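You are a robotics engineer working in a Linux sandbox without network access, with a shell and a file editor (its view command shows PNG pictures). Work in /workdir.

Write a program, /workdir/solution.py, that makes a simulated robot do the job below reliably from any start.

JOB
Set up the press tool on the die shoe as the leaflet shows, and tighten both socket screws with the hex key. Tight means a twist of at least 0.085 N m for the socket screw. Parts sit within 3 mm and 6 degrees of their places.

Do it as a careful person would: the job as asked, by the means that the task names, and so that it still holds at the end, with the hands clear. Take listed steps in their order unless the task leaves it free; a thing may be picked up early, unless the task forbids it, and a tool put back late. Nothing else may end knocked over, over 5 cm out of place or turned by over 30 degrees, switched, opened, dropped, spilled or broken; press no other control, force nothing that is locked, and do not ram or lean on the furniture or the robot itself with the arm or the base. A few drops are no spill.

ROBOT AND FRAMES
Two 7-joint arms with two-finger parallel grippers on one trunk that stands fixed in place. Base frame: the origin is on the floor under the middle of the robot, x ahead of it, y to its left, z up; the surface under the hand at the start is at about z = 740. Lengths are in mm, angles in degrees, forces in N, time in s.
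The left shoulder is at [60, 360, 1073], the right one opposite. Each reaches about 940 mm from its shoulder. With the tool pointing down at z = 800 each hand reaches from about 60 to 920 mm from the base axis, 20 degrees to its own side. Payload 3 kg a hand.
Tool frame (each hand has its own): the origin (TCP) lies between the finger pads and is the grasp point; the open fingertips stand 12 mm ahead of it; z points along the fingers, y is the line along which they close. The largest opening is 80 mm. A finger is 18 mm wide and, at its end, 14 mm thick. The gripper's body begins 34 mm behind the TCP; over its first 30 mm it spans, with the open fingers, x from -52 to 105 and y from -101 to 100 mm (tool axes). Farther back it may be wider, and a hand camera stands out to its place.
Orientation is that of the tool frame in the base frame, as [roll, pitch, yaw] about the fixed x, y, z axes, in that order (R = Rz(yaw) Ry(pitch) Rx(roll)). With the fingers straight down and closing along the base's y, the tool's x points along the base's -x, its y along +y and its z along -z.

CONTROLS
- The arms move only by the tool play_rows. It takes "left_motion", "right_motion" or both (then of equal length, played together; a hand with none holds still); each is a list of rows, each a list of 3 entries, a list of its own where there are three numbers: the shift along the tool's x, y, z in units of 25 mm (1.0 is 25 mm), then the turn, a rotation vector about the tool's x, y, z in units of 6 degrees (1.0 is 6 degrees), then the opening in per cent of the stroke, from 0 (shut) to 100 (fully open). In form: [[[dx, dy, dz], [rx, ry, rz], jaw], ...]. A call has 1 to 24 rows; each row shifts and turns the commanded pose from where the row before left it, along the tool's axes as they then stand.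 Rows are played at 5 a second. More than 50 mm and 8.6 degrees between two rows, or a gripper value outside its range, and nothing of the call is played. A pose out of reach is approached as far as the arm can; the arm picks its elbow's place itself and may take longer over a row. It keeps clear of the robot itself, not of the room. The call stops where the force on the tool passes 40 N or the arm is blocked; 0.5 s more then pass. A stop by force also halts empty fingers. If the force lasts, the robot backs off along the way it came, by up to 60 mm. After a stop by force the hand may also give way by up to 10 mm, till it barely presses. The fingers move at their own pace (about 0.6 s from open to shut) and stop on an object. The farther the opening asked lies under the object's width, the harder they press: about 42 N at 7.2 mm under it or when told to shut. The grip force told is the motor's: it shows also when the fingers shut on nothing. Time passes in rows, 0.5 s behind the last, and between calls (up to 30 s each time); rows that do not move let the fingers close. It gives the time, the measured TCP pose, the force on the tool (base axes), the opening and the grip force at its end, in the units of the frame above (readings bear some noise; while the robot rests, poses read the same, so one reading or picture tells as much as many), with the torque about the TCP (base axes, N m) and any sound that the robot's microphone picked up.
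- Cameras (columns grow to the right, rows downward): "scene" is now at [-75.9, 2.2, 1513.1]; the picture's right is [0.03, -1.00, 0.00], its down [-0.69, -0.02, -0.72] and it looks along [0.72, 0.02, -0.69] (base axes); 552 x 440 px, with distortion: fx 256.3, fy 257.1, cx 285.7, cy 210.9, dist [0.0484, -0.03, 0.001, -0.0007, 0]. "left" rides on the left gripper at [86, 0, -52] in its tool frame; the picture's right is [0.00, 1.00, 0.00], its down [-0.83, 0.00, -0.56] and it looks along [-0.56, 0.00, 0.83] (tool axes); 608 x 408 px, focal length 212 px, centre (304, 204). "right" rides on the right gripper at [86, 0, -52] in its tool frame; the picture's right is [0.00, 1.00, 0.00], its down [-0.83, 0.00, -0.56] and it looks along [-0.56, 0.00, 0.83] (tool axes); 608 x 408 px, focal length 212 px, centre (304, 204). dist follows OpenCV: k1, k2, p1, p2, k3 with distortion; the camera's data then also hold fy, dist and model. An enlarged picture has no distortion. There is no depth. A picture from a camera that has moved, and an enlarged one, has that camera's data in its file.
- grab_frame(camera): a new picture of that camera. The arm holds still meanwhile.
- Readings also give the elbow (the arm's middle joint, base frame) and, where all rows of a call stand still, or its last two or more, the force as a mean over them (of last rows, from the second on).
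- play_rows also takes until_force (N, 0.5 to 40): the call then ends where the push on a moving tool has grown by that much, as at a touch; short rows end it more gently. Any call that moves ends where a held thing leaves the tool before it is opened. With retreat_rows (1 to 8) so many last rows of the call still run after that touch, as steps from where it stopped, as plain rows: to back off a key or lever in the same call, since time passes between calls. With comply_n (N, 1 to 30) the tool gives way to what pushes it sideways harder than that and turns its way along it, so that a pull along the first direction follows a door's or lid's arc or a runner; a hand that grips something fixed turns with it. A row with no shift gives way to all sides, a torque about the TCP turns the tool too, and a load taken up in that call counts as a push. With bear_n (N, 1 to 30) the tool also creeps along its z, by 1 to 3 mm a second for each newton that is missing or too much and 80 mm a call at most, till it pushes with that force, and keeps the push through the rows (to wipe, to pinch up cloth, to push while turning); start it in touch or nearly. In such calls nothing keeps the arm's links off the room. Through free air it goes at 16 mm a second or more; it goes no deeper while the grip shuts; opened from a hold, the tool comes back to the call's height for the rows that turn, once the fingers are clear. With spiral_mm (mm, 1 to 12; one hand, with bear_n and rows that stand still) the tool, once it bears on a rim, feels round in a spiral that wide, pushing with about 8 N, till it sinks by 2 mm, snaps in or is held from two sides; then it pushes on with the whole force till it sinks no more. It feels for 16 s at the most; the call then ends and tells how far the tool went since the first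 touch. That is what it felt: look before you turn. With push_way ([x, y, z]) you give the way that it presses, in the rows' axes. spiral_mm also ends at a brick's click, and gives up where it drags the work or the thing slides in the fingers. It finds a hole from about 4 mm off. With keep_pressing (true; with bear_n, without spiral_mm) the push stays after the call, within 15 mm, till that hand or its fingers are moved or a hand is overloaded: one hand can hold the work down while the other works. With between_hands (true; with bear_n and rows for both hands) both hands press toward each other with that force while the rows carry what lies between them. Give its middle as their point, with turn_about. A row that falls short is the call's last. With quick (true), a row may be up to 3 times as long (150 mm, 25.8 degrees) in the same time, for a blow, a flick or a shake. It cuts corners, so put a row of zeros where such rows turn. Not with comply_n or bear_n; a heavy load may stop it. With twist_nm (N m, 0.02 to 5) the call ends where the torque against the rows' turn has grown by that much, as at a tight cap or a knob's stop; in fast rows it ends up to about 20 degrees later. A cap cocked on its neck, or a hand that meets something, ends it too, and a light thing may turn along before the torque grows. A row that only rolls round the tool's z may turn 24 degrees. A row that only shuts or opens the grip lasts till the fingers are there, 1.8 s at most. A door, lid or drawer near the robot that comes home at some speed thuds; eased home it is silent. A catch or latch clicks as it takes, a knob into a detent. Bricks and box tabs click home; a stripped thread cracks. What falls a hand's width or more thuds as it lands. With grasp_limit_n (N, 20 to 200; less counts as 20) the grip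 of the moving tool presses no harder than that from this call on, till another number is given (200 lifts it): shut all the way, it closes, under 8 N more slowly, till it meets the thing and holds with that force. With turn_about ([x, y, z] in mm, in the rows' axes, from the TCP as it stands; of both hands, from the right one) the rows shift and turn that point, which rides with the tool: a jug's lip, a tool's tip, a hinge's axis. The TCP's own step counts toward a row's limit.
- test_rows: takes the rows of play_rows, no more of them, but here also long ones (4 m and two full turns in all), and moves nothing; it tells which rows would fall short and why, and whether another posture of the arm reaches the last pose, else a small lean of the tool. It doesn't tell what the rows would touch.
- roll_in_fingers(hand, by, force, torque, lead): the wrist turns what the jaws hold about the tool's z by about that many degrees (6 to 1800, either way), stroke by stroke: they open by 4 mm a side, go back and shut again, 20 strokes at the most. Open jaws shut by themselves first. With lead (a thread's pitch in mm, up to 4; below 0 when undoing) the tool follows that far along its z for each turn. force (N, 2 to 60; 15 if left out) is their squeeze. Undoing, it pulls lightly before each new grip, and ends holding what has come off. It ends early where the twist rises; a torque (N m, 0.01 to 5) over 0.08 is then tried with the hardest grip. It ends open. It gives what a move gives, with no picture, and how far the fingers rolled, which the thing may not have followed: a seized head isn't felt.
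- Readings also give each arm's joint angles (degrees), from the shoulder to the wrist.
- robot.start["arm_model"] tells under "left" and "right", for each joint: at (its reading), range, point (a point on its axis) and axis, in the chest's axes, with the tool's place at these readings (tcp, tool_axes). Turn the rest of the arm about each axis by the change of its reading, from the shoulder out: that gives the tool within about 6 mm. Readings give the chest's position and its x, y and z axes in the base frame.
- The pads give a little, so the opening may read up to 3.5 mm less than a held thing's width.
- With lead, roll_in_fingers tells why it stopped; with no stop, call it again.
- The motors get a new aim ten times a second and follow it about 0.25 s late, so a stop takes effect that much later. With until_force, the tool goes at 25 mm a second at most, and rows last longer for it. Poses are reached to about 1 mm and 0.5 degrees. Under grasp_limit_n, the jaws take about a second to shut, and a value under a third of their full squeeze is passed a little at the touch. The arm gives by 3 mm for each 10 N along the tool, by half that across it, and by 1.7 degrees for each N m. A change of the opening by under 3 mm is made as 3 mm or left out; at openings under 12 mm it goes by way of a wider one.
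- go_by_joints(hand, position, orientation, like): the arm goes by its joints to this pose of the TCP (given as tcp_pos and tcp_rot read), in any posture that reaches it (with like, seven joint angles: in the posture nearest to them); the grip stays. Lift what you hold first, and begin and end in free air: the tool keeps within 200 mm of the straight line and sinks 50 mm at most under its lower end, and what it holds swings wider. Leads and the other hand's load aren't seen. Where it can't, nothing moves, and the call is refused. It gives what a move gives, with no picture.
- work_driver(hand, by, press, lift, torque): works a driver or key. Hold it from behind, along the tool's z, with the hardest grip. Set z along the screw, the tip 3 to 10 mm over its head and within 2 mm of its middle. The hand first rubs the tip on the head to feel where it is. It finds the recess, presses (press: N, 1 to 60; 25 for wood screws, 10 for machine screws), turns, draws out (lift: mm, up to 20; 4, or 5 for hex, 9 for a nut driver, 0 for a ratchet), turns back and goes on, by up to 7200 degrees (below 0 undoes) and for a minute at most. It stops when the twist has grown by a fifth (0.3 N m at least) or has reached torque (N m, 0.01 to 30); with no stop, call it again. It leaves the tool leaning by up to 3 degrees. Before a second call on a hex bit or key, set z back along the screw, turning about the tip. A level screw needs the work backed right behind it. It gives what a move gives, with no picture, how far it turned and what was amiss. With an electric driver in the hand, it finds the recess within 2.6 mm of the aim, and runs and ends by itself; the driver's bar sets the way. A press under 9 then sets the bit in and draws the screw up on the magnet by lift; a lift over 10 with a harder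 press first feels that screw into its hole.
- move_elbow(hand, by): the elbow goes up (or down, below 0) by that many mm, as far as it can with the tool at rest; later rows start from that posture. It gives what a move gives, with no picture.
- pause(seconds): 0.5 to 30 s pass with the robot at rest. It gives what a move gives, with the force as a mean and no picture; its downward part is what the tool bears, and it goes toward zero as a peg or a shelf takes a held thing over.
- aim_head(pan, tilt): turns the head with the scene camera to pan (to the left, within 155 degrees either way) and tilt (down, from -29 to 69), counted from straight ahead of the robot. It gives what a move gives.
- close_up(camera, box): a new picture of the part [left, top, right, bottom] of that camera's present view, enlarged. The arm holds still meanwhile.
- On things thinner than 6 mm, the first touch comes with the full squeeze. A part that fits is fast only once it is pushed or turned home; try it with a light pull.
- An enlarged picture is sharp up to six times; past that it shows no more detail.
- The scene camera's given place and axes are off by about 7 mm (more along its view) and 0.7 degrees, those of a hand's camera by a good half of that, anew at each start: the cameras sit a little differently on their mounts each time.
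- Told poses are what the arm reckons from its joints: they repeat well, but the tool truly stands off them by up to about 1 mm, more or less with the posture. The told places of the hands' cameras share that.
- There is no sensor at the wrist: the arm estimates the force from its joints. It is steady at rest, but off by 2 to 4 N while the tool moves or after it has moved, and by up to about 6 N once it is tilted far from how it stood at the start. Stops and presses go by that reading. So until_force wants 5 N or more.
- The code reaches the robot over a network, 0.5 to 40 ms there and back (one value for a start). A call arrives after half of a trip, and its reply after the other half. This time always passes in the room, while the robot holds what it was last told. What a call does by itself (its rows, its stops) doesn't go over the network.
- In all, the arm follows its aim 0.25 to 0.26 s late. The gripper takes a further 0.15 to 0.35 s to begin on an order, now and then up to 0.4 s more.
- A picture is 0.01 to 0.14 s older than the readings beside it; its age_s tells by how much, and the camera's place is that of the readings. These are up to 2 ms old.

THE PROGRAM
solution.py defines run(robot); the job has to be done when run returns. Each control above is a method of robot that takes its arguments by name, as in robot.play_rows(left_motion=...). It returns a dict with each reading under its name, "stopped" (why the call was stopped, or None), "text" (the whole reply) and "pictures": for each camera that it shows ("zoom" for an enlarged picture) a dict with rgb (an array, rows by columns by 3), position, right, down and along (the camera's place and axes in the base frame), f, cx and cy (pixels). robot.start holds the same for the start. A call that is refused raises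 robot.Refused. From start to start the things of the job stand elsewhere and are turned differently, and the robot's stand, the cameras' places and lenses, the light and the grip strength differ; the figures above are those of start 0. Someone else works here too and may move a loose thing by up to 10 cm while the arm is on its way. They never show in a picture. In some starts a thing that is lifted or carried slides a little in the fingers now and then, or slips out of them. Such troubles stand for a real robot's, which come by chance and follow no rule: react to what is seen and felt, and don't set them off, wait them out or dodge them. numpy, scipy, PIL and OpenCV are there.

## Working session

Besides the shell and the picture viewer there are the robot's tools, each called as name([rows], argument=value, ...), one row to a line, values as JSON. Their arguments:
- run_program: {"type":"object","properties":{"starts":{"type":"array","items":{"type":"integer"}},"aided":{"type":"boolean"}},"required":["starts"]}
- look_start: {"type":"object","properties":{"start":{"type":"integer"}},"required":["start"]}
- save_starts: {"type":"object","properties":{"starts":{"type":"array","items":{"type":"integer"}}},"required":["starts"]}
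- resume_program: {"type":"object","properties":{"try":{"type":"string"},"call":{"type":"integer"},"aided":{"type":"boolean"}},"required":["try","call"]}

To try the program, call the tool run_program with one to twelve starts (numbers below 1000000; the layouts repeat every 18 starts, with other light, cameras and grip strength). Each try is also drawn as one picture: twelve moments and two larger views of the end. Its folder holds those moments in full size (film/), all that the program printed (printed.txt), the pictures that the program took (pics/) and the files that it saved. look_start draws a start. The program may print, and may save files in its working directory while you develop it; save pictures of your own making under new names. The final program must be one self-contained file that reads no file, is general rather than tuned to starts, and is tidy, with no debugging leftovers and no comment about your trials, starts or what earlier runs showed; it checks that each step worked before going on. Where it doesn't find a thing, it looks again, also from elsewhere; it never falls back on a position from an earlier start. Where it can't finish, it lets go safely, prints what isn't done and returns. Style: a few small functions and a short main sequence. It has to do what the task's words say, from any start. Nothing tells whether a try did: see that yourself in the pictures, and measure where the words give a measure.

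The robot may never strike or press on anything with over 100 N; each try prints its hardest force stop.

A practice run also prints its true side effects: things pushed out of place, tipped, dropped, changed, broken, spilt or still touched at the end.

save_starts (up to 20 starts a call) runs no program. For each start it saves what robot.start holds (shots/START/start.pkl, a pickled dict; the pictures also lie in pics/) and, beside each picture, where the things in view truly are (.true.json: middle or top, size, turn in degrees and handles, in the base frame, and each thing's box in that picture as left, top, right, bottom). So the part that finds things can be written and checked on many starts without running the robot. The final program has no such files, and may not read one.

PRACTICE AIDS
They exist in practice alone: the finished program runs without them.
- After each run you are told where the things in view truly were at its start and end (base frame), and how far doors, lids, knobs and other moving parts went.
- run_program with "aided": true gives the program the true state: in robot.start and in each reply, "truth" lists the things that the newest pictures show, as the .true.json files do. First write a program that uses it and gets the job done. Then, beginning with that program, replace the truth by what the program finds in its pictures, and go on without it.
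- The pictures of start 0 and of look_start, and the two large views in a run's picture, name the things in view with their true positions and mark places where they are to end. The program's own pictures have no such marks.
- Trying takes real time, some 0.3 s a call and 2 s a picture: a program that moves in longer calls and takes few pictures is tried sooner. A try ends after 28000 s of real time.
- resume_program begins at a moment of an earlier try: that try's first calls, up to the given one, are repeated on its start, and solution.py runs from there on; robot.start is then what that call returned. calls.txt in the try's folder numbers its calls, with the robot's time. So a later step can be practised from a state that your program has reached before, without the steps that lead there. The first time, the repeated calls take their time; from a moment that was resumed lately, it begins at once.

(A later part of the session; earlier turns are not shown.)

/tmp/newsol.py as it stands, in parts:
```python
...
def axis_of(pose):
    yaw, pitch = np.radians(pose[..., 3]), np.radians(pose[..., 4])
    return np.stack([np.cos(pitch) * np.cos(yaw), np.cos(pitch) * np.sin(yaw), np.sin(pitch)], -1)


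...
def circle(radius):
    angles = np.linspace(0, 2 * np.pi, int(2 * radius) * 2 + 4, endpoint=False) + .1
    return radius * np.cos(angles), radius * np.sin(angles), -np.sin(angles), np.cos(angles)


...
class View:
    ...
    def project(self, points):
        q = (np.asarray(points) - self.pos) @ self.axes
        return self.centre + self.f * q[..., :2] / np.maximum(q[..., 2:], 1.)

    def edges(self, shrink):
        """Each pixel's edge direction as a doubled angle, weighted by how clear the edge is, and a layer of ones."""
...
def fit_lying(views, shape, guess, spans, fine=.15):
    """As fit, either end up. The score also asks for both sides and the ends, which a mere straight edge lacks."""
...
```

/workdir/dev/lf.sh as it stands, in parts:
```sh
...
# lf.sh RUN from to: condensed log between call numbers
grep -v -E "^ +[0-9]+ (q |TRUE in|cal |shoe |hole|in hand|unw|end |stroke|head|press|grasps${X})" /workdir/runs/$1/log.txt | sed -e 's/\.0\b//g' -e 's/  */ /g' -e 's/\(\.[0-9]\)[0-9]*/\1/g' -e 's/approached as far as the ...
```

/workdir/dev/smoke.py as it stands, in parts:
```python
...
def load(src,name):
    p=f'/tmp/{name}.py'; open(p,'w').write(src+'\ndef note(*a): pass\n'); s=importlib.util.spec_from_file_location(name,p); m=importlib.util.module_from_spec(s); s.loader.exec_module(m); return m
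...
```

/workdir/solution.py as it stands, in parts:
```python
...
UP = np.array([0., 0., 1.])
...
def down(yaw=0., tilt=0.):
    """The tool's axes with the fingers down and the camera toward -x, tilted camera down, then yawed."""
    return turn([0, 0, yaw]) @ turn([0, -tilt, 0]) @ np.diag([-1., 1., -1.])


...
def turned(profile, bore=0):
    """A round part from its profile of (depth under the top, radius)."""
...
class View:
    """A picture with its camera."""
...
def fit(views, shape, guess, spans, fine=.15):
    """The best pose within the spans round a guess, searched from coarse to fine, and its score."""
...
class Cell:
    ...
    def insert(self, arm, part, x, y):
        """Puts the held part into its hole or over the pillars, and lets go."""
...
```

View /tmp/m.png

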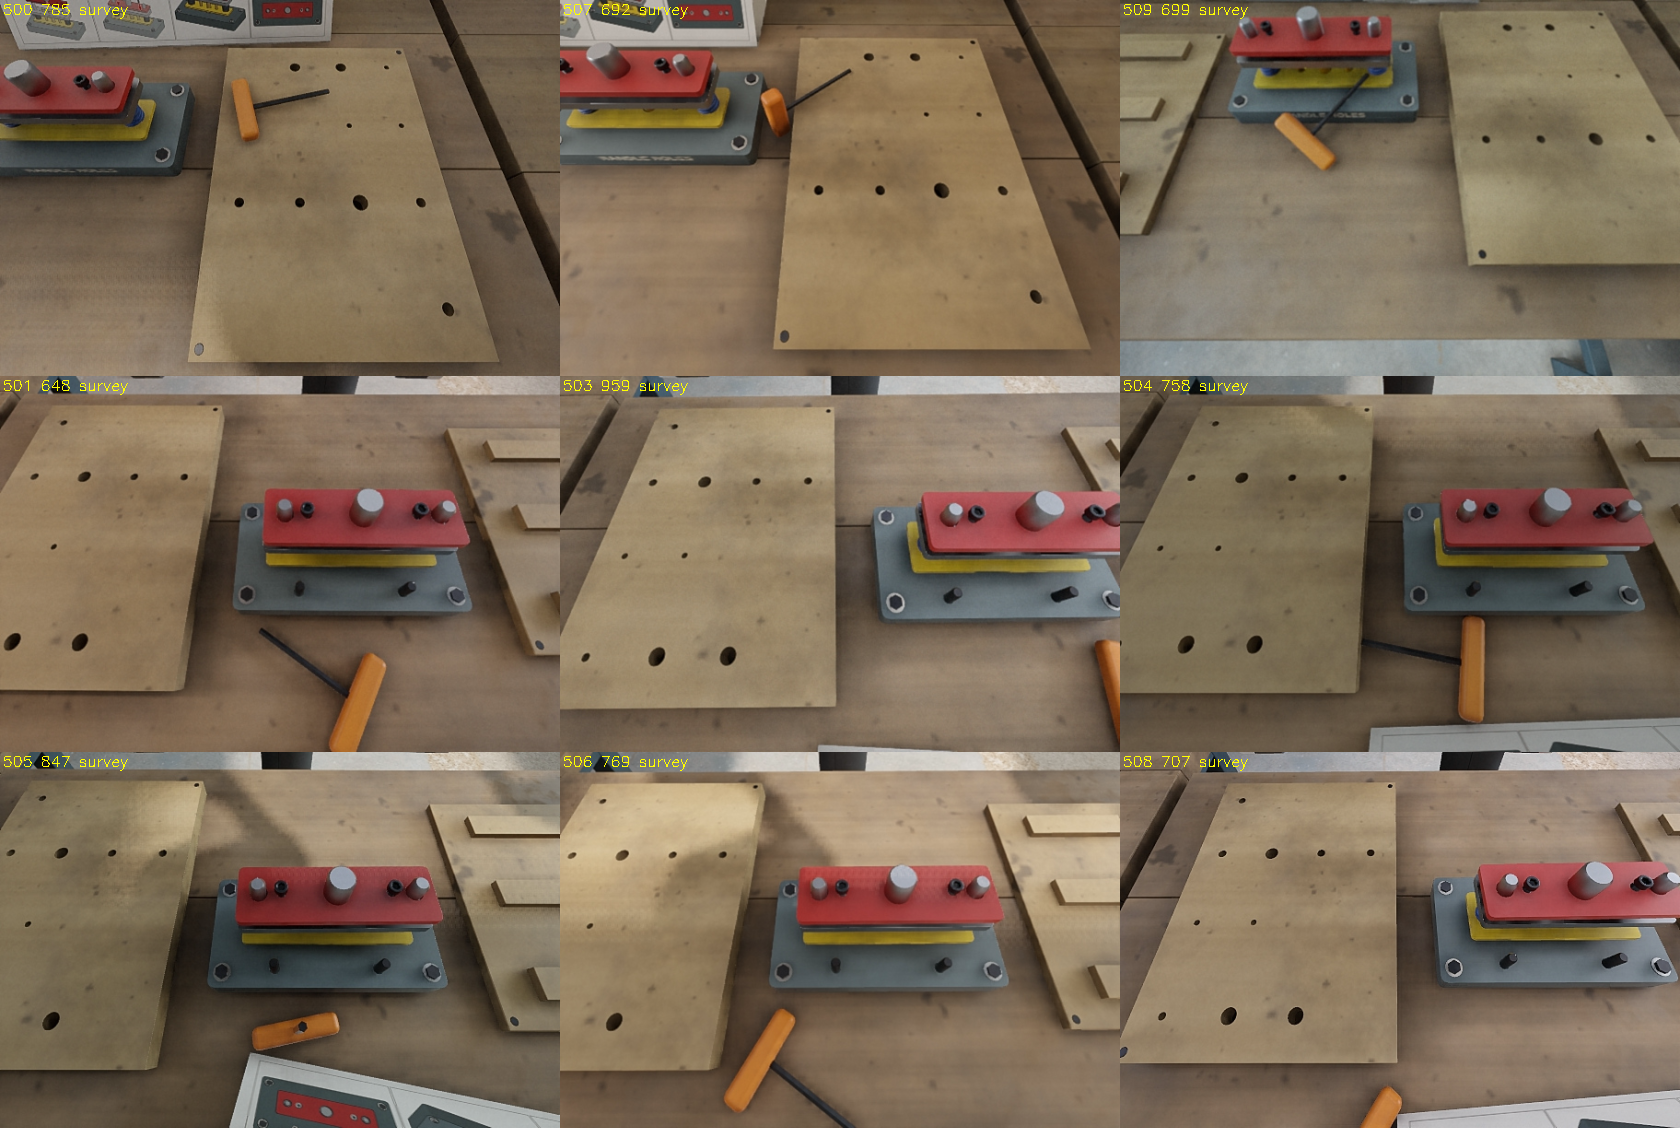

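```bash
cd /workdir && grep "^==" runs/057_start502/log.txt | tail -4; n=$(grep "^==" runs/057_start502/log.txt | tail -2 | head -1 | awk '{print $2}'); awk -v a=$n '{n=($1=="==")?$2:$1; if (n ~ /^[0-9]+$/) c=n+0; if (c>=a) print}' runs/057_start502/log.txt | grep -v " q " | sed -e 's/  */ /g' | cut -c1-170 | head -90
```

```text
== 401 t 666.2 ('die spring', 0, -58)
== 424 t 700.4 ('punch plate', 0, 0)
== 448 t 737.3 ('small punch', 0, 26)
== 605 t 977.8 ('small punch', 0, -26)
 448 placed [ 0.23 1.29 -0.45 -0.26 -0.29] 0.59
== 448 t 737.3 ('small punch', 0, 26)
 451 grasps [26, 25, 25]
 456 inspect [ 611.35 -147.94 770.35 0. 90. ] [('small punch', [610.6, -147.8, 770.7, 0.0, 90.0], 0.51)]
 456 grasps [26, 25, 25]
 456 grasp right [ 610.63 -147.83 800.73] 90 27.0
 458 short -0.2
 459 carry [[611.0, -148.0], [605.0, -73.0], [595.0, -7.0], [589.0, 46.0], [689.0, 46.0]] [9, 9, 35, 35, 35, 27, 19, 13, 35, 35, 35, 35, 35, 35, 48, 70, 92, 64, 9, 9]
 463 TRUE in hand small punch [-0.6 0.6 29.3] 1 w 11.8
 465 TRUE in hand small punch [-0.4 0.5 29.7] 1 w 11.8
 465 in hand [ 0. -1.05 55.87] [-0. 0. 55.87] [ 0. 90.] 0.39
 465 hole [-0.81 0.78 -0.85] 0.49
 468 tap [0. 0.] [ 0.08 -0.47 0.18]
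 471 TRUE in hand small punch [-0.1 0.9 29.5] 1 w 11.8
 473 TRUE in hand small punch [-0.7 0.7 29.8] 1 w 11.8
 473 in hand [-1.33 0.42 56.05] [ 0. 0. 56.05] [ 0. 90.] 0.65
 473 hole [ 0.3 0.28 -0.53] 0.65
 476 tap [0. 0.] [ 0.08 0.35 -0.31]
 479 tap [1. 0.] [ 0.38 -1.15 -0.51]
 482 tap [-1. 0.] [-0.22 1.36 -0.52]
 485 tap [0. 0.8] [-1.12 -0.44 -0.62]
 488 tap [ 0. -0.8] [ 1.18 0.26 -0.62]
 491 tap [2. 0.] [ 0.19 -2.44 -0.41]
 494 tap [-2. 0.] [ 0.58 2.55 -0.81]
 497 tap [1.2 0.9] [-0.62 -1.85 -0.51]
 500 tap [-1.2 -0.9] [ 0.78 1.86 -0.81]
 503 tap [ 1.2 -0.9] [ 1.28 -1.14 -0.61]
 506 tap [-1.2 0.9] [-1.02 1.35 -0.81]
 509 TRUE in hand small punch [ 2.6 0.6 28.3] 8 w 11.8
 511 TRUE in hand small punch [ 2.5 0.4 28.6] 8 w 11.8
 511 in hand [-3.36 0.58 55.24] [-1.33 0. 55.24] [ 0. 90.] 0.58
 511 hole [ 0.49 0.19 -1.09] 0.34
 514 tap [0. 0.] [ 0.07 0.15 -0.51]
 517 tap [1. 0.] [ 0.95 -0.93 -0.94]
 520 tap [-1. 0.] [ 0.45 1.85 -1.21]
 523 tap [0. 0.8] [-0.74 -0.03 -1.44]
 526 tap [ 0. -0.8] [ 0.38 0.68 -1.86]
 529 tap [2. 0.] [-0.81 -1.84 -1.73]
 532 tap [-2. 0.] [ 0.09 2.26 -2.22]
 535 tap [1.2 0.9] [-0.84 -0.44 -2.82]
 538 tap [-1.2 -0.9] [ 0.57 1.76 -3.03]
 541 tap [ 1.2 -0.9] [ 0.97 -0.84 -4.03]
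 544 tap [-1.2 0.9] [-1.04 0.36 -8.63]
 547 rub 1.5 [688.08 46.18 22.63]
 548 rub 2.5 [688.78 45.58 22.52]
 549 rub 1 [688.28 45.98 22.52]
 550 rub 2 [688.09 45.29 22.42]
 551 rub 3 [688.18 45.79 22.22]
 552 end [ -0.74 -0.21 -19.48] 25.2
 558 placed [ 0.1 0.82 37.62 0. 0. ] 0.13
 566 survey [668.51 43. 791. ] [([611.0, -203.0, 770.0, 0.0, 90.0], 0.41), ([687.0, 39.0, 848.0, -100.0, 75.0], 0.22)] 7
 566 TRUTH {(611.0, -203.0, 771.0, -90.0, 0), (687.0, 31.0, 836.0, -103.0, 36)}
 567 grasps [26, 24, 24]
 571 inspect [ 687.35 38.97 847.74 -100.2 74.51] [('small punch', [692.0, 46.0, 828.6, -95.1, 4.1], 0.08)]
 574 grasps [26, 25, 25]
 579 inspect [ 611.48 -202.86 770.12 0. 90. ] [('small punch', [610.9, -203.1, 771.0, 0.0, 90.0], 0.51)]
 579 grasps [26, 25, 25]
 579 grasp right [ 610.95 -203.09 800.99] 90 27.0
 581 short 0.2
 582 carry [[611.0, -203.0], [594.0, -48.0], [584.0, -18.0], [589.0, 46.0], [689.0, 46.0]] [9, 9, 9, 9, 9, 9, 35, 35, 27, 19, 11, 9, 9, 9, 9, 9, 9, 26, 48, 70, 92, 64, 9,
 586 TRUE in hand small punch [-0.6 0.7 30.1] 1 w 11.8
 588 TRUE in hand small punch [-0.8 0.2 30. ] 1 w 11.8
 588 in hand [ 0. -0.66 56.22] [-0. 0. 56.22] [ 0. 90.] 0.46
 588 hole [-0.13 0.24 -0.77] 0.51
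 591 tap [0. 0.] [ 0.1 -0.12 -5.85]
 594 rub 1.5 [688.7 46.2 22.98]
 595 rub 2.5 [688.7 46.3 16.78]
 596 rub 1 [689. 46.1 12.08]
 597 rub 2 [688.8 46.1 6.28]
 598 rub 3 [688.9 46.6 1.78]
 599 end [ 0.5 -0.22 -41.45] 2.5
 605 placed [-0.14 1.14 0.36 0. 0. ] 0.68
== 605 t 977.8 ('small punch', 0, -26)
 613 survey [ 650.38 -214.69 791. ] [] 5
 613 TRUTH {(691.0, 21.0, 806.0, -168.0, 0), (689.0, 47.0, 806.0, -90.0, 1)}
 623 survey [650.51 20.31 791. ] [] 5
 623 TRUTH {(691.0, 21.0, 806.0, -168.0, 0), (689.0, 47.0, 806.0, -90.0, 1)}
 633 survey [650.65 260.31 791. ] [] 5
 633 TRUTH {(691.0, 21.0, 806.0, -168.0, 0), (689.0, 47.0, 806.0, -90.0, 1)}
 643 survey [ 508.44 -109.61 791. ] [([667.0, -59.0, 778.0, 176.0, -5.0], 0.25)] 6
 643 TRUTH {(691.0, 21.0, 806.0, -168.0, 0), (689.0, 47.0, 806.0, -90.0, 1)}
 643 grasps [-82, -83, -84]
 648 inspect [666.92 -59.14 777.73 176.36 -4.61] [('small punch', [674.4, -56.5, 773.7, 181.0, 4.1], 0.07)]
 658 survey [508.59 150.39 791. ] [] 5
 658 TRUTH {(691.0, 21.0, 806.0, -168.0, 0), (689.0, 47.0, 806.0, -90.0, 1)}
 667 survey [ 508.29 -369.61 791. ] [] 5
 667 TRUTH {(691.0, 21.0, 806.0, -168.0, 0), (689.0, 47.0, 806.0, -90.0, 1)}
 676 survey [608.55 80.33 791. ] [] 5
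 676 TRUTH {(691.0, 21.0, 806.0, -168.0, 0), (689.0, 47.0, 806.0, -90.0, 1)}
 685 survey [ 608.4 -179.67 791. ] [([669.0, -57.0, 775.0, 178.0, -5.0], 0.24)] 6
```

```bash
cd /workdir && cat > /tmp/ts.py <<'E'
import re,sys,numpy as np,glob
def nums(l): return np.array(re.findall(r'-?\d+\.\d*(?:e-?\d+)?',l),float)
for want in sys.argv[2:]:
  print('#',want)
  for f in sorted(glob.glob(f'/workdir/runs/{sys.argv[1]}*/log.txt')):
    cur=None; out=''
    for l in open(f):
        if l.startswith('=='):
            if cur and want in cur and out: print(f.split('start')[1][:3],out)
            cur=l; out=''
        elif ' in hand [' in l and 'TRUE' not in l: v=nums(l); out+=' |h%.1f,%.1f(%d)'%(v[0],v[1],v[-1]*100); k=0
        elif ' hole ' in l: v=nums(l); out+=' o%.1f,%.1f(%d) '%(v[0],v[1],v[-1]*100)
        elif ' tap ' in l:
            v=nums(l); out+='.' if v[-1]>-4.5 else 'IN%.1f,%.1f'%(v[2],v[3])
        elif ' rub ' in l: out+='r'
        elif ' end ' in l: v=nums(l); out+=' e%.1f,%.1f'%(v[0],v[1])
E
python3 /tmp/ts.py 057 "large punch" "small punch" | cut -c1-260
```

```text
# large punch
500  |h0.0,0.6(62) o1.4,-0.7(46) IN-0.0,0.5 e0.1,0.6
501  |h0.0,-0.0(55) o-0.2,-1.2(72) . |h-4.5,-0.2(55) o-0.4,-1.5(59) ........... |h-5.6,1.0(51) o0.7,-1.8(28) ........... |h0.0,0.1(50) o0.2,-1.3(72) IN0.4,-0.2 e0.0,0.5
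503  |h0.0,0.8(47) o2.0,0.3(46) IN0.3,-0.2 e0.0,-0.2
504  |h0.0,-0.2(44) o0.1,0.8(77) IN-0.3,-0.3 e-0.1,-0.4 |h0.0,-0.3(56) o0.1,1.0(67) IN-0.1,0.1 e0.0,-0.4
505  |h0.0,0.2(50) o0.5,-0.6(72) IN0.3,-0.6 e0.7,-0.3
506  |h0.0,0.6(51) o0.7,-1.1(57) IN0.5,-0.1 e0.3,-0.2
507  |h0.0,-0.1(52) o0.3,1.1(63) . |h-1.9,-0.1(66) o0.2,1.2(60) IN-0.0,-0.7 e0.1,0.1
508  |h0.0,-0.4(49) o0.9,0.6(71) . |h-2.7,-0.1(67) o1.1,0.5(63) ........... |h-6.2,-0.9(56) o1.1,1.0(31) ........... |h0.0,0.3(48) o1.7,0.0(49) IN0.0,-0.1 e-0.7,-0.3
509  |h0.0,-0.3(56) o1.1,0.3(79) IN-0.2,0.0 e-0.5,0.2
510  |h0.0,-0.3(44) o0.1,1.3(77) . |h-5.1,-0.9(53) o-0.2,1.7(62) ........... |h-6.8,0.4(50) o0.9,0.9(26) ........... |h0.0,0.3(55) o0.8,0.9(65) IN0.1,-0.0 e0.1,0.2
511  |h0.0,0.6(54) o1.0,-0.4(47) IN0.1,-0.2 e0.0,-0.1
# small punch
500  |h0.0,0.5(39) o0.7,-0.7(72) . |h-1.3,0.1(50) o0.7,-0.4(76) IN0.1,0.5 e0.5,0.6
500  |h0.0,-1.7(35) o0.6,0.3(49) IN0.3,-0.5 e0.5,0.2
501  |h0.0,-1.3(45) o-0.3,-0.8(48) IN0.3,0.4 e0.3,1.1
501  |h0.0,0.3(49) o0.0,-1.1(76) IN-0.1,-0.2 e-0.3,-0.4
502  |h0.0,-1.1(39) o-0.8,0.8(49) . |h-1.3,0.4(65) o0.3,0.3(65) ........... |h-3.4,0.6(57) o0.5,0.2(34) ..........IN-1.0,0.4rrrrr e-0.7,-0.2 |h0.0,-0.7(46) o-0.1,0.2(51) IN0.1,-0.1rrrrr e0.5,-0.2
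503  |h0.0,-0.1(65) o0.3,0.5(69) . |h0.2,-0.2(66) o0.8,0.5(75) ..IN0.1,-1.2 e0.3,-0.6
503  |h0.0,0.4(47) o1.6,-0.1(65) IN-0.2,0.2 e0.2,0.4
504  |h0.0,-2.0(35) o-0.5,1.0(77) IN-0.6,-0.0 e-0.2,0.1
504  |h0.0,0.5(37) o0.5,-0.0(49) . |h0.1,0.1(54) o0.9,0.5(53) IN0.2,-0.1 e0.4,0.2
505  |h0.0,-1.8(44) o0.2,-0.4(48) . |h-1.6,-1.7(47) o0.3,-0.2(51) IN0.6,-0.3 e0.3,0.0
505  |h0.0,-2.1(39) o0.3,-0.7(49) IN0.0,0.6 e0.6,0.8
506  |h0.0,0.6(46) o0.4,-1.4(27) . |h8.9,0.2(73) o0.7,0.2(15) ....IN0.8,-0.6rrrrr e0.5,3.8 |h0.0,0.7(47) o0.1,-2.2(52) . |h0.3,0.2(57) o0.4,-1.6(63) ..IN0.1,1.0r e0.2,0.6
506  |h0.0,0.0(47) o0.4,-1.1(78) . |h0.2,0.2(57) o0.6,-1.0(64) ..IN0.1,1.8 e0.1,0.9
507  |h0.0,0.3(49) o-0.4,0.5(82) IN-0.3,0.2 e0.4,-0.5 |h0.0,-0.2(49) o-0.1,1.1(56) . |h-0.5,0.1(75) o-0.1,0.9(71) IN-0.3,0.1 e-0.1,0.2
507  |h0.0,-0.3(40) o0.4,1.3(56) . |h-1.8,0.2(70) o0.5,1.5(82) IN0.1,-0.1 e0.3,0.5
508  |h0.0,-2.1(38) o0.1,0.6(54) . |h-1.4,-0.4(55) o0.2,0.6(75) IN0.6,0.1 e0.2,1.2
508  |h0.0,0.0(47) o1.1,0.4(74) IN0.3,0.4 e0.2,0.4
509  |h0.0,-0.4(44) o0.9,0.3(79) IN0.3,-0.3 e0.2,-0.3
509  |h0.0,-1.7(38) o1.0,0.5(62) IN-0.4,-0.3 e0.1,-0.6
510  |h0.0,-2.4(39) o-0.3,1.1(71) IN-0.2,-0.2 e-0.3,0.1
510  |h0.0,-1.3(34) o-0.3,1.4(77) IN-0.1,-0.1 e0.3,-0.6 |h0.0,-1.6(38) o0.1,1.4(75) . |h-2.1,-0.3(56) o0.5,1.4(78) IN0.3,0.5 e-0.1,-0.5
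511  |h0.0,-0.5(40) o-0.2,-0.3(52) . |h-1.4,0.2(60) o0.5,-0.8(64) IN0.4,-0.2 e0.3,0.9
511  |h0.0,0.3(59) o0.5,-0.7(74) . |h0.3,0.4(60) o0.3,-0.6(62) ..IN-0.1,1.4 e0.3,1.2
```

```bash
cd /workdir && for s in 501 508 510; do awk '/^==/{p=($0 ~ /large punch/)} p' runs/057_start$s/log.txt | grep -E "in hand|tap \[0. 0.\]" | sed -e 's/  */ /g' -e 's/ in hand large punch//' | head -11 | tr '\n' ';'; echo; done; python3 - <<'E'
import pickle,numpy as np,cv2,re
ims=[]
for s in 501,508,510:
    L=pickle.load(open(f'runs/057_start{s}/log.pkl','rb'))[:-1]
    n=int([l for l in open(f'runs/057_start{s}/log.txt') if l.startswith('==') and 'large punch' in l][0].split()[1])
    V=[d for d in L if int(d['tag'].split()[0])>n and 'sight' in d['tag']]
    for d in V[1],V[3]:
        im=cv2.rotate(cv2.imdecode(d['rgb'],1)[:,:,::-1],cv2.ROTATE_180); im=cv2.resize(im,None,fx=600/im.shape[0],fy=600/im.shape[0]); cv2.putText(im,f'{s} '+d['tag'],(2,14),0,.5,(0,255,255),1); ims.append(im)
cv2.imwrite('/tmp/m.png',np.hstack(ims))
E
```

```text
 403 TRUE [ 1.3 0.2 28.4] 1 w 16.9; 405 TRUE [ 1.5 -0.2 28.3] 0 w 16.9; 405 in hand [ 0. -0.04 56.1 ] [-0. 0. 56.1] [ 0. 90.] 0.55; 408 tap [0. 0.] [ 0.12 -0.13 -1.8 ]; 411 TRUE [ 1.3 0.3 28.7] 0 w 16.9; 413 TRUE [ 1.1 -0.2 28.7] 0 w 16.9; 413 in hand [-4.46 -0.21 54.3 ] [ 0. -0. 54.3] [ 0. 90.] 0.55; 416 tap [0. 0.] [ 0.2 -0.19 0.02]; 449 TRUE [ 1.7 -0.1 27.9] 0 w 16.9; 451 TRUE [ 1.5 0. 28.8] 1 w 16.9; 451 in hand [-5.56 0.98 54.23] [-4.46 -0. 54.23] [ 0. 90.] 0.51;
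 466 TRUE [-2.2 -0.6 29.9] 0 w 17.2; 468 TRUE [-1.6 0.1 30.8] 0 w 17.2; 468 in hand [ 0. -0.42 56.23] [-0. -0. 56.23] [ 0. 90.] 0.49; 471 tap [0. 0.] [ 0.25 -0.22 0.09]; 474 TRUE [-2.1 -0.1 30. ] 0 w 17.2; 476 TRUE [-1. -0.1 30.4] 0 w 17.2; 476 in hand [-2.72 -0.1 56.32] [ 0. 0. 56.32] [ 0. 90.] 0.67; 479 tap [0. 0.] [ 0.25 0.52 -0.23]; 512 TRUE [ 0.3 0.1 29.6] 6 w 17.2; 514 TRUE [ 1.1 -0.1 29.6] 6 w 17.2; 514 in hand [-6.17 -0.87 55.8 ] [-2.72 -0. 55.8 ] [ 0. 90.] 0.57;
 552 TRUE [-1.4 -0. 28.4] 0 w 17.0; 554 TRUE [-1.7 0.7 29.4] 1 w 17.0; 554 in hand [ 0. -0.33 56.19] [-0. -0. 56.19] [ 0. 90.] 0.44; 557 tap [0. 0.] [-0.27 -0.23 -0.59]; 560 TRUE [-0.9 0. 28.5] 1 w 17.0; 562 TRUE [-1.1 0. 29. ] 1 w 17.0; 562 in hand [-5.09 -0.88 55.6 ] [ 0. -0. 55.6] [ 0. 90.] 0.53; 565 tap [0. 0.] [-0.37 -0.45 0.01]; 598 TRUE [ 0.6 0.7 28.2] 4 w 17.0; 600 TRUE [ 0.2 0.3 28.3] 4 w 17.0; 600 in hand [-6.8 0.38 55.13] [-5.09 -0. 55.13] [ 0. 90.] 0.50;
```

View /tmp/m.png

```text
read_image /tmp/m.png failed: ret.returncode=1, ret.stderr=b'convert: the picture is 5364x600 pixels; each side may be at most 4096\n'
```

```bash
cd /workdir && python3 - <<'E'
import pickle,numpy as np,cv2,re
ims=[]
for s in 501,508,510:
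    L=pickle.load(open(f'runs/057_start{s}/log.pkl','rb'))[:-1]
    n=int([l for l in open(f'runs/057_start{s}/log.txt') if l.startswith('==') and 'large punch' in l][0].split()[1])
    V=[d for d in L if int(d['tag'].split()[0])>n and 'sight' in d['tag']]
    for d in V[1],V[3]:
        im=cv2.rotate(cv2.imdecode(d['rgb'],1)[:,:,::-1],cv2.ROTATE_180); im=cv2.resize(im,None,fx=600/im.shape[0],fy=600/im.shape[0]); w=im.shape[1]//2; im=im[:,w-150:w+150].copy(); cv2.putText(im,f'{s} '+d['tag'],(2,14),0,.5,(0,255,255),1); ims.append(im)
cv2.imwrite('/tmp/m.png',np.hstack(ims))
E
```

```text
(no output)
```

View /tmp/m.png

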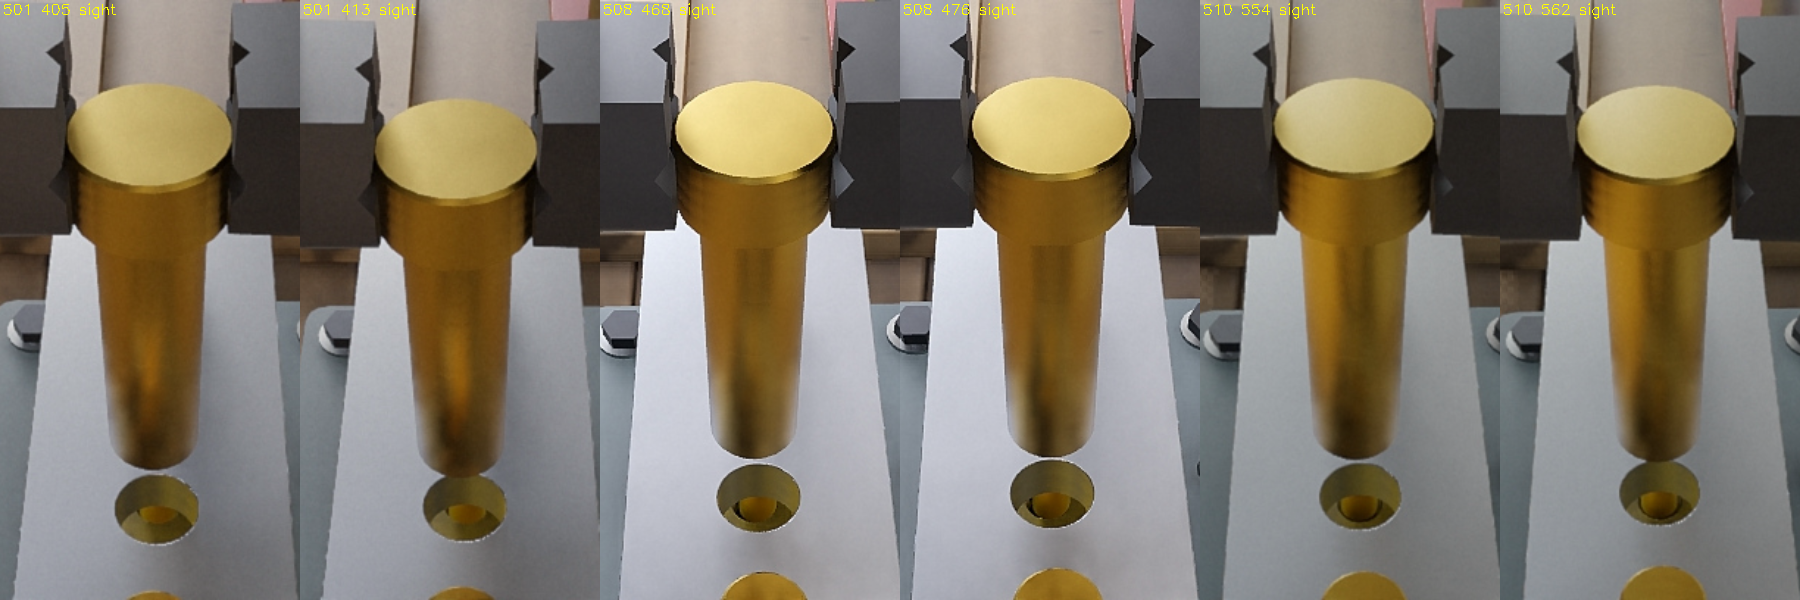

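```bash
cd /workdir && cat > /tmp/ih0.py <<'E'
import sys,pickle,re,glob,numpy as np,cv2
def nums(l): return np.array(re.findall(r'-?\d+\.\d*(?:e-?\d+)?',l),float)
D=[]
for run in sorted(glob.glob('/workdir/runs/05[37]_start*')):
    L=pickle.load(open(run+'/log.pkl','rb'))[:-1]; idx={int(d['tag'].split()[0]):i for i,d in enumerate(L)}
    cur=None; rec=None; att=0; pick=None
    for l in open(run+'/log.txt'):
        if l.startswith('=='): cur=l.split("'")[1] if "'" in l else None; rec=None
        elif ' grasp ' in l: att=0
        elif ' inspect ' in l: pick=l
        elif ' in hand [' in l and 'TRUE' not in l and cur:
            i=idx[int(l.split()[0])]; rec=dict(run=run[-3:],name=cur,V=L[i-1:i+1],h=nums(l),att=att,taps=[],pick=pick); D.append(rec); att+=1
        elif rec and ' hole ' in l: rec['hole']=nums(l)
        elif rec and ' tap ' in l: rec['taps'].append(nums(l))
        elif rec and ' end ' in l: rec['end']=nums(l)
pickle.dump([r for r in D if r['name'] in('small punch','large punch','guide pillar','socket screw','gauge pin')],open('/tmp/ih.pkl','wb')); print(len(D))
E
python3 /tmp/ih0.py; cat > /tmp/ih1.py <<'E'
import sys,pickle; sys.path.insert(0,'/workdir/dev/bak/c13')
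from solution import *
np.set_printoptions(precision=1,suppress=True,linewidth=200)
D=pickle.load(open('/tmp/ih.pkl','rb'))
def hv(d):
    level=down()@d['tR'].T; return [View(cv2.imdecode(d['rgb'],1),level@(d['pos']-d['tp']),level@d['axes'],d['f'],d['centre'])]
def truex(r):
    o=[]
    for d in r['V']:
        if d['truth']:
            t=min(d['truth'],key=lambda t:np.linalg.norm(t['centre']-d['tp'])); o.append(np.r_[d['tR'].T@(t['centre']-d['tp']),t['tilt']])
    return np.mean(o,0) if o else np.full(4,np.nan)
if __name__=='__main__':
  for name,R,r0 in ('small punch',6.5,4),('large punch',9,6.3):
    S=[r for r in D if r['name']==name and r['att']==0][:12]; HV=[hv(r['V'][1]) for r in S]
    def ev(sh): 
        F=[fit(v,sh,np.r_[down()@r['V'][1]['tip']+UP*26,0,90],[2,1,2,0,0]) for r,v in zip(S,HV)]
        P=np.array([down()@(f[0][:3]-26*UP)-r['V'][1]['tip'] for f,r in zip(F,S)]); return '%.3f'%np.mean([f[1] for f in F]),P.mean(0),P.std(0)
    for hc,tc,tr in (0,0,0),(.6,0,0),(.9,0,0),(.6,1,1),(.6,1.4,.7),(.6,1.4,1.4),(.6,2.5,1):
        prof=([(0,R-hc),(hc,R)] if hc else [(0,R)])+[(9,R),(9,r0)]+([(52-tc,r0),(52,r0-tr)] if tc else [(52,r0)])
        print(name,hc,tc,tr,*ev(turned(prof)))
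E
python3 /tmp/ih1.py
```

```text
321
small punch 0 0 0 0.486 [-2.5  0.1  1.3] [1.  0.4 0.6]
small punch 0.6 0 0 0.452 [-1.2  0.1  0.2] [0.8 0.3 0.4]
small punch 0.9 0 0 0.421 [-1.4  0.1  0.1] [1.5 0.4 0.6]
small punch 0.6 1 1 0.464 [-0.   0.1 -0.5] [0.7 0.3 0.5]
small punch 0.6 1.4 0.7 0.464 [-0.   0.1 -0.5] [0.8 0.3 0.5]
small punch 0.6 1.4 1.4 0.454 [ 0.3  0.1 -0.7] [0.9 0.3 0.7]
small punch 0.6 2.5 1 0.439 [-0.3  0.1 -0.4] [1.5 0.3 1. ]
large punch 0 0 0 0.461 [-2.1  0.   1.2] [0.8 0.5 0.7]
large punch 0.6 0 0 0.438 [-0.5  0.  -0.2] [0.9 0.4 0.7]
large punch 0.9 0 0 0.392 [-0.6  0.1 -0.5] [0.6 0.4 0.7]
large punch 0.6 1 1 0.458 [ 0.3  0.1 -0.8] [0.5 0.4 0.8]
large punch 0.6 1.4 0.7 0.464 [ 0.3  0.1 -0.7] [0.6 0.3 0.7]
large punch 0.6 1.4 1.4 0.461 [ 0.8  0.1 -1.1] [0.4 0.4 0.7]
large punch 0.6 2.5 1 0.450 [ 0.9  0.1 -1.1] [0.7 0.4 0.9]
```

```bash
cd /workdir && for s in 500 505; do grep -E "inspect.*punch'" runs/057_start$s/log.txt | sed -e 's/  */ /g' | cut -c1-150; done
```

```text
 498 inspect [ 610.52 -202.34 769.23 0. 90. ] [('small punch', [610.5, -202.2, 771.1, 0.0, 90.0], 0.47)]
 530 inspect [ 609.97 -147.01 769.33 0. 90. ] [('small punch', [610.4, -147.1, 770.9, 0.0, 90.0], 0.51)]
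 554 inspect [ 610.44 -258.11 768.57 0. 90. ] [('large punch', [610.7, -257.0, 770.8, 0.0, 90.0], 0.49)]
 575 inspect [ 610.68 -257.22 769.22 0. 90. ] [('large punch', [610.9, -257.3, 770.6, 0.0, 90.0], 0.46)]
 596 inspect [ 610.7 -256.88 769.07 0. 90. ] [('large punch', [611.1, -256.8, 770.8, 0.0, 90.0], 0.53)]
 569 inspect [ 609.84 -146.88 771.06 0. 90. ] [('small punch', [610.3, -147.8, 770.8, 0.0, 90.0], 0.45)]
 589 inspect [ 610.15 -201.8 770.83 0. 90. ] [('small punch', [610.2, -202.9, 770.6, 0.0, 90.0], 0.52)]
 640 inspect [461.66 40.29 745.73 158.11 -1.5 ] [('small punch', [461.9, 39.8, 743.2, 159.0, 0.3], 0.55)]
 668 inspect [544.65 19.27 744.86 -1.52 5.67] [('small punch', [545.6, 18.4, 745.7, 0.6, 4.1], 0.44)]
 682 inspect [538.42 19.35 928. 0. 90. ] [('small punch', [537.6, 19.0, 927.3, 0.0, 90.0], 0.4)]
 711 inspect [ 610.3 -256.94 770.85 0. 90. ] [('large punch', [610.4, -257.3, 770.4, 0.0, 90.0], 0.5)]
```

```bash
cd /workdir && cat > /tmp/ih2.py <<'E'
import sys; sys.path.insert(0,'/tmp')
from ih1 import *
L=pickle.load(open('/workdir/runs/057_start505/log.pkl','rb'))[:-1]
V=[View(cv2.imdecode(d['rgb'],1),d['pos'],d['axes'],d['f'],d['centre']) for d in L if 660<int(d['tag'].split()[0])<=668]
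sh=turned([(0,5.9),(.6,6.5),(9,6.5),(9,4),(51,4),(52,3)])
def draw(v,sh,p):
    al=axis_of(p); ac=np.cross(v.pos-p[:3],al); ac/=np.linalg.norm(ac); P=p[:3]+sh.edges[:,:3]@np.stack([al,ac,np.cross(al,ac)]); px=v.project(P)
    im=cv2.resize(v.rgb[:,:,::-1],None,fx=3,fy=3,interpolation=cv2.INTER_CUBIC)
    for q in px*3: cv2.circle(im,tuple(np.int32(q)),2,(0,0,255),-1)
    a,b=np.int32(px.min(0)*3-25).clip(0),np.int32(px.max(0)*3+25); im=im[a[1]:b[1],a[0]:b[0]]; s=900/im.shape[0]; return cv2.rotate(cv2.resize(im,None,fx=s,fy=s,interpolation=cv2.INTER_AREA),cv2.ROTATE_180)
p,m=fit_lying(V,sh,np.array([545.6,18.4,745.7,.6,4.1]),[1,1,1,1,1]); ims=[draw(v,sh,p) for v in V]
for name in 'small punch','large punch':
    r=[r for r in D if r['name']==name and r['run']=='508'][0]; v=hv(r['V'][1])
    if name[0]=='l': sh=turned([(0,8.4),(.6,9),(9,9),(9,6.3),(51,6.3),(52,5.3)])
    p,m=fit(v,sh,np.r_[down()@r['V'][1]['tip']+UP*26,0,90],[2,1,2,0,0]); ims.append(draw(v[0],sh,p))
cv2.imwrite('/tmp/m.png',np.hstack(ims))
E
python3 /tmp/ih2.py
```

```text
(no output)
```

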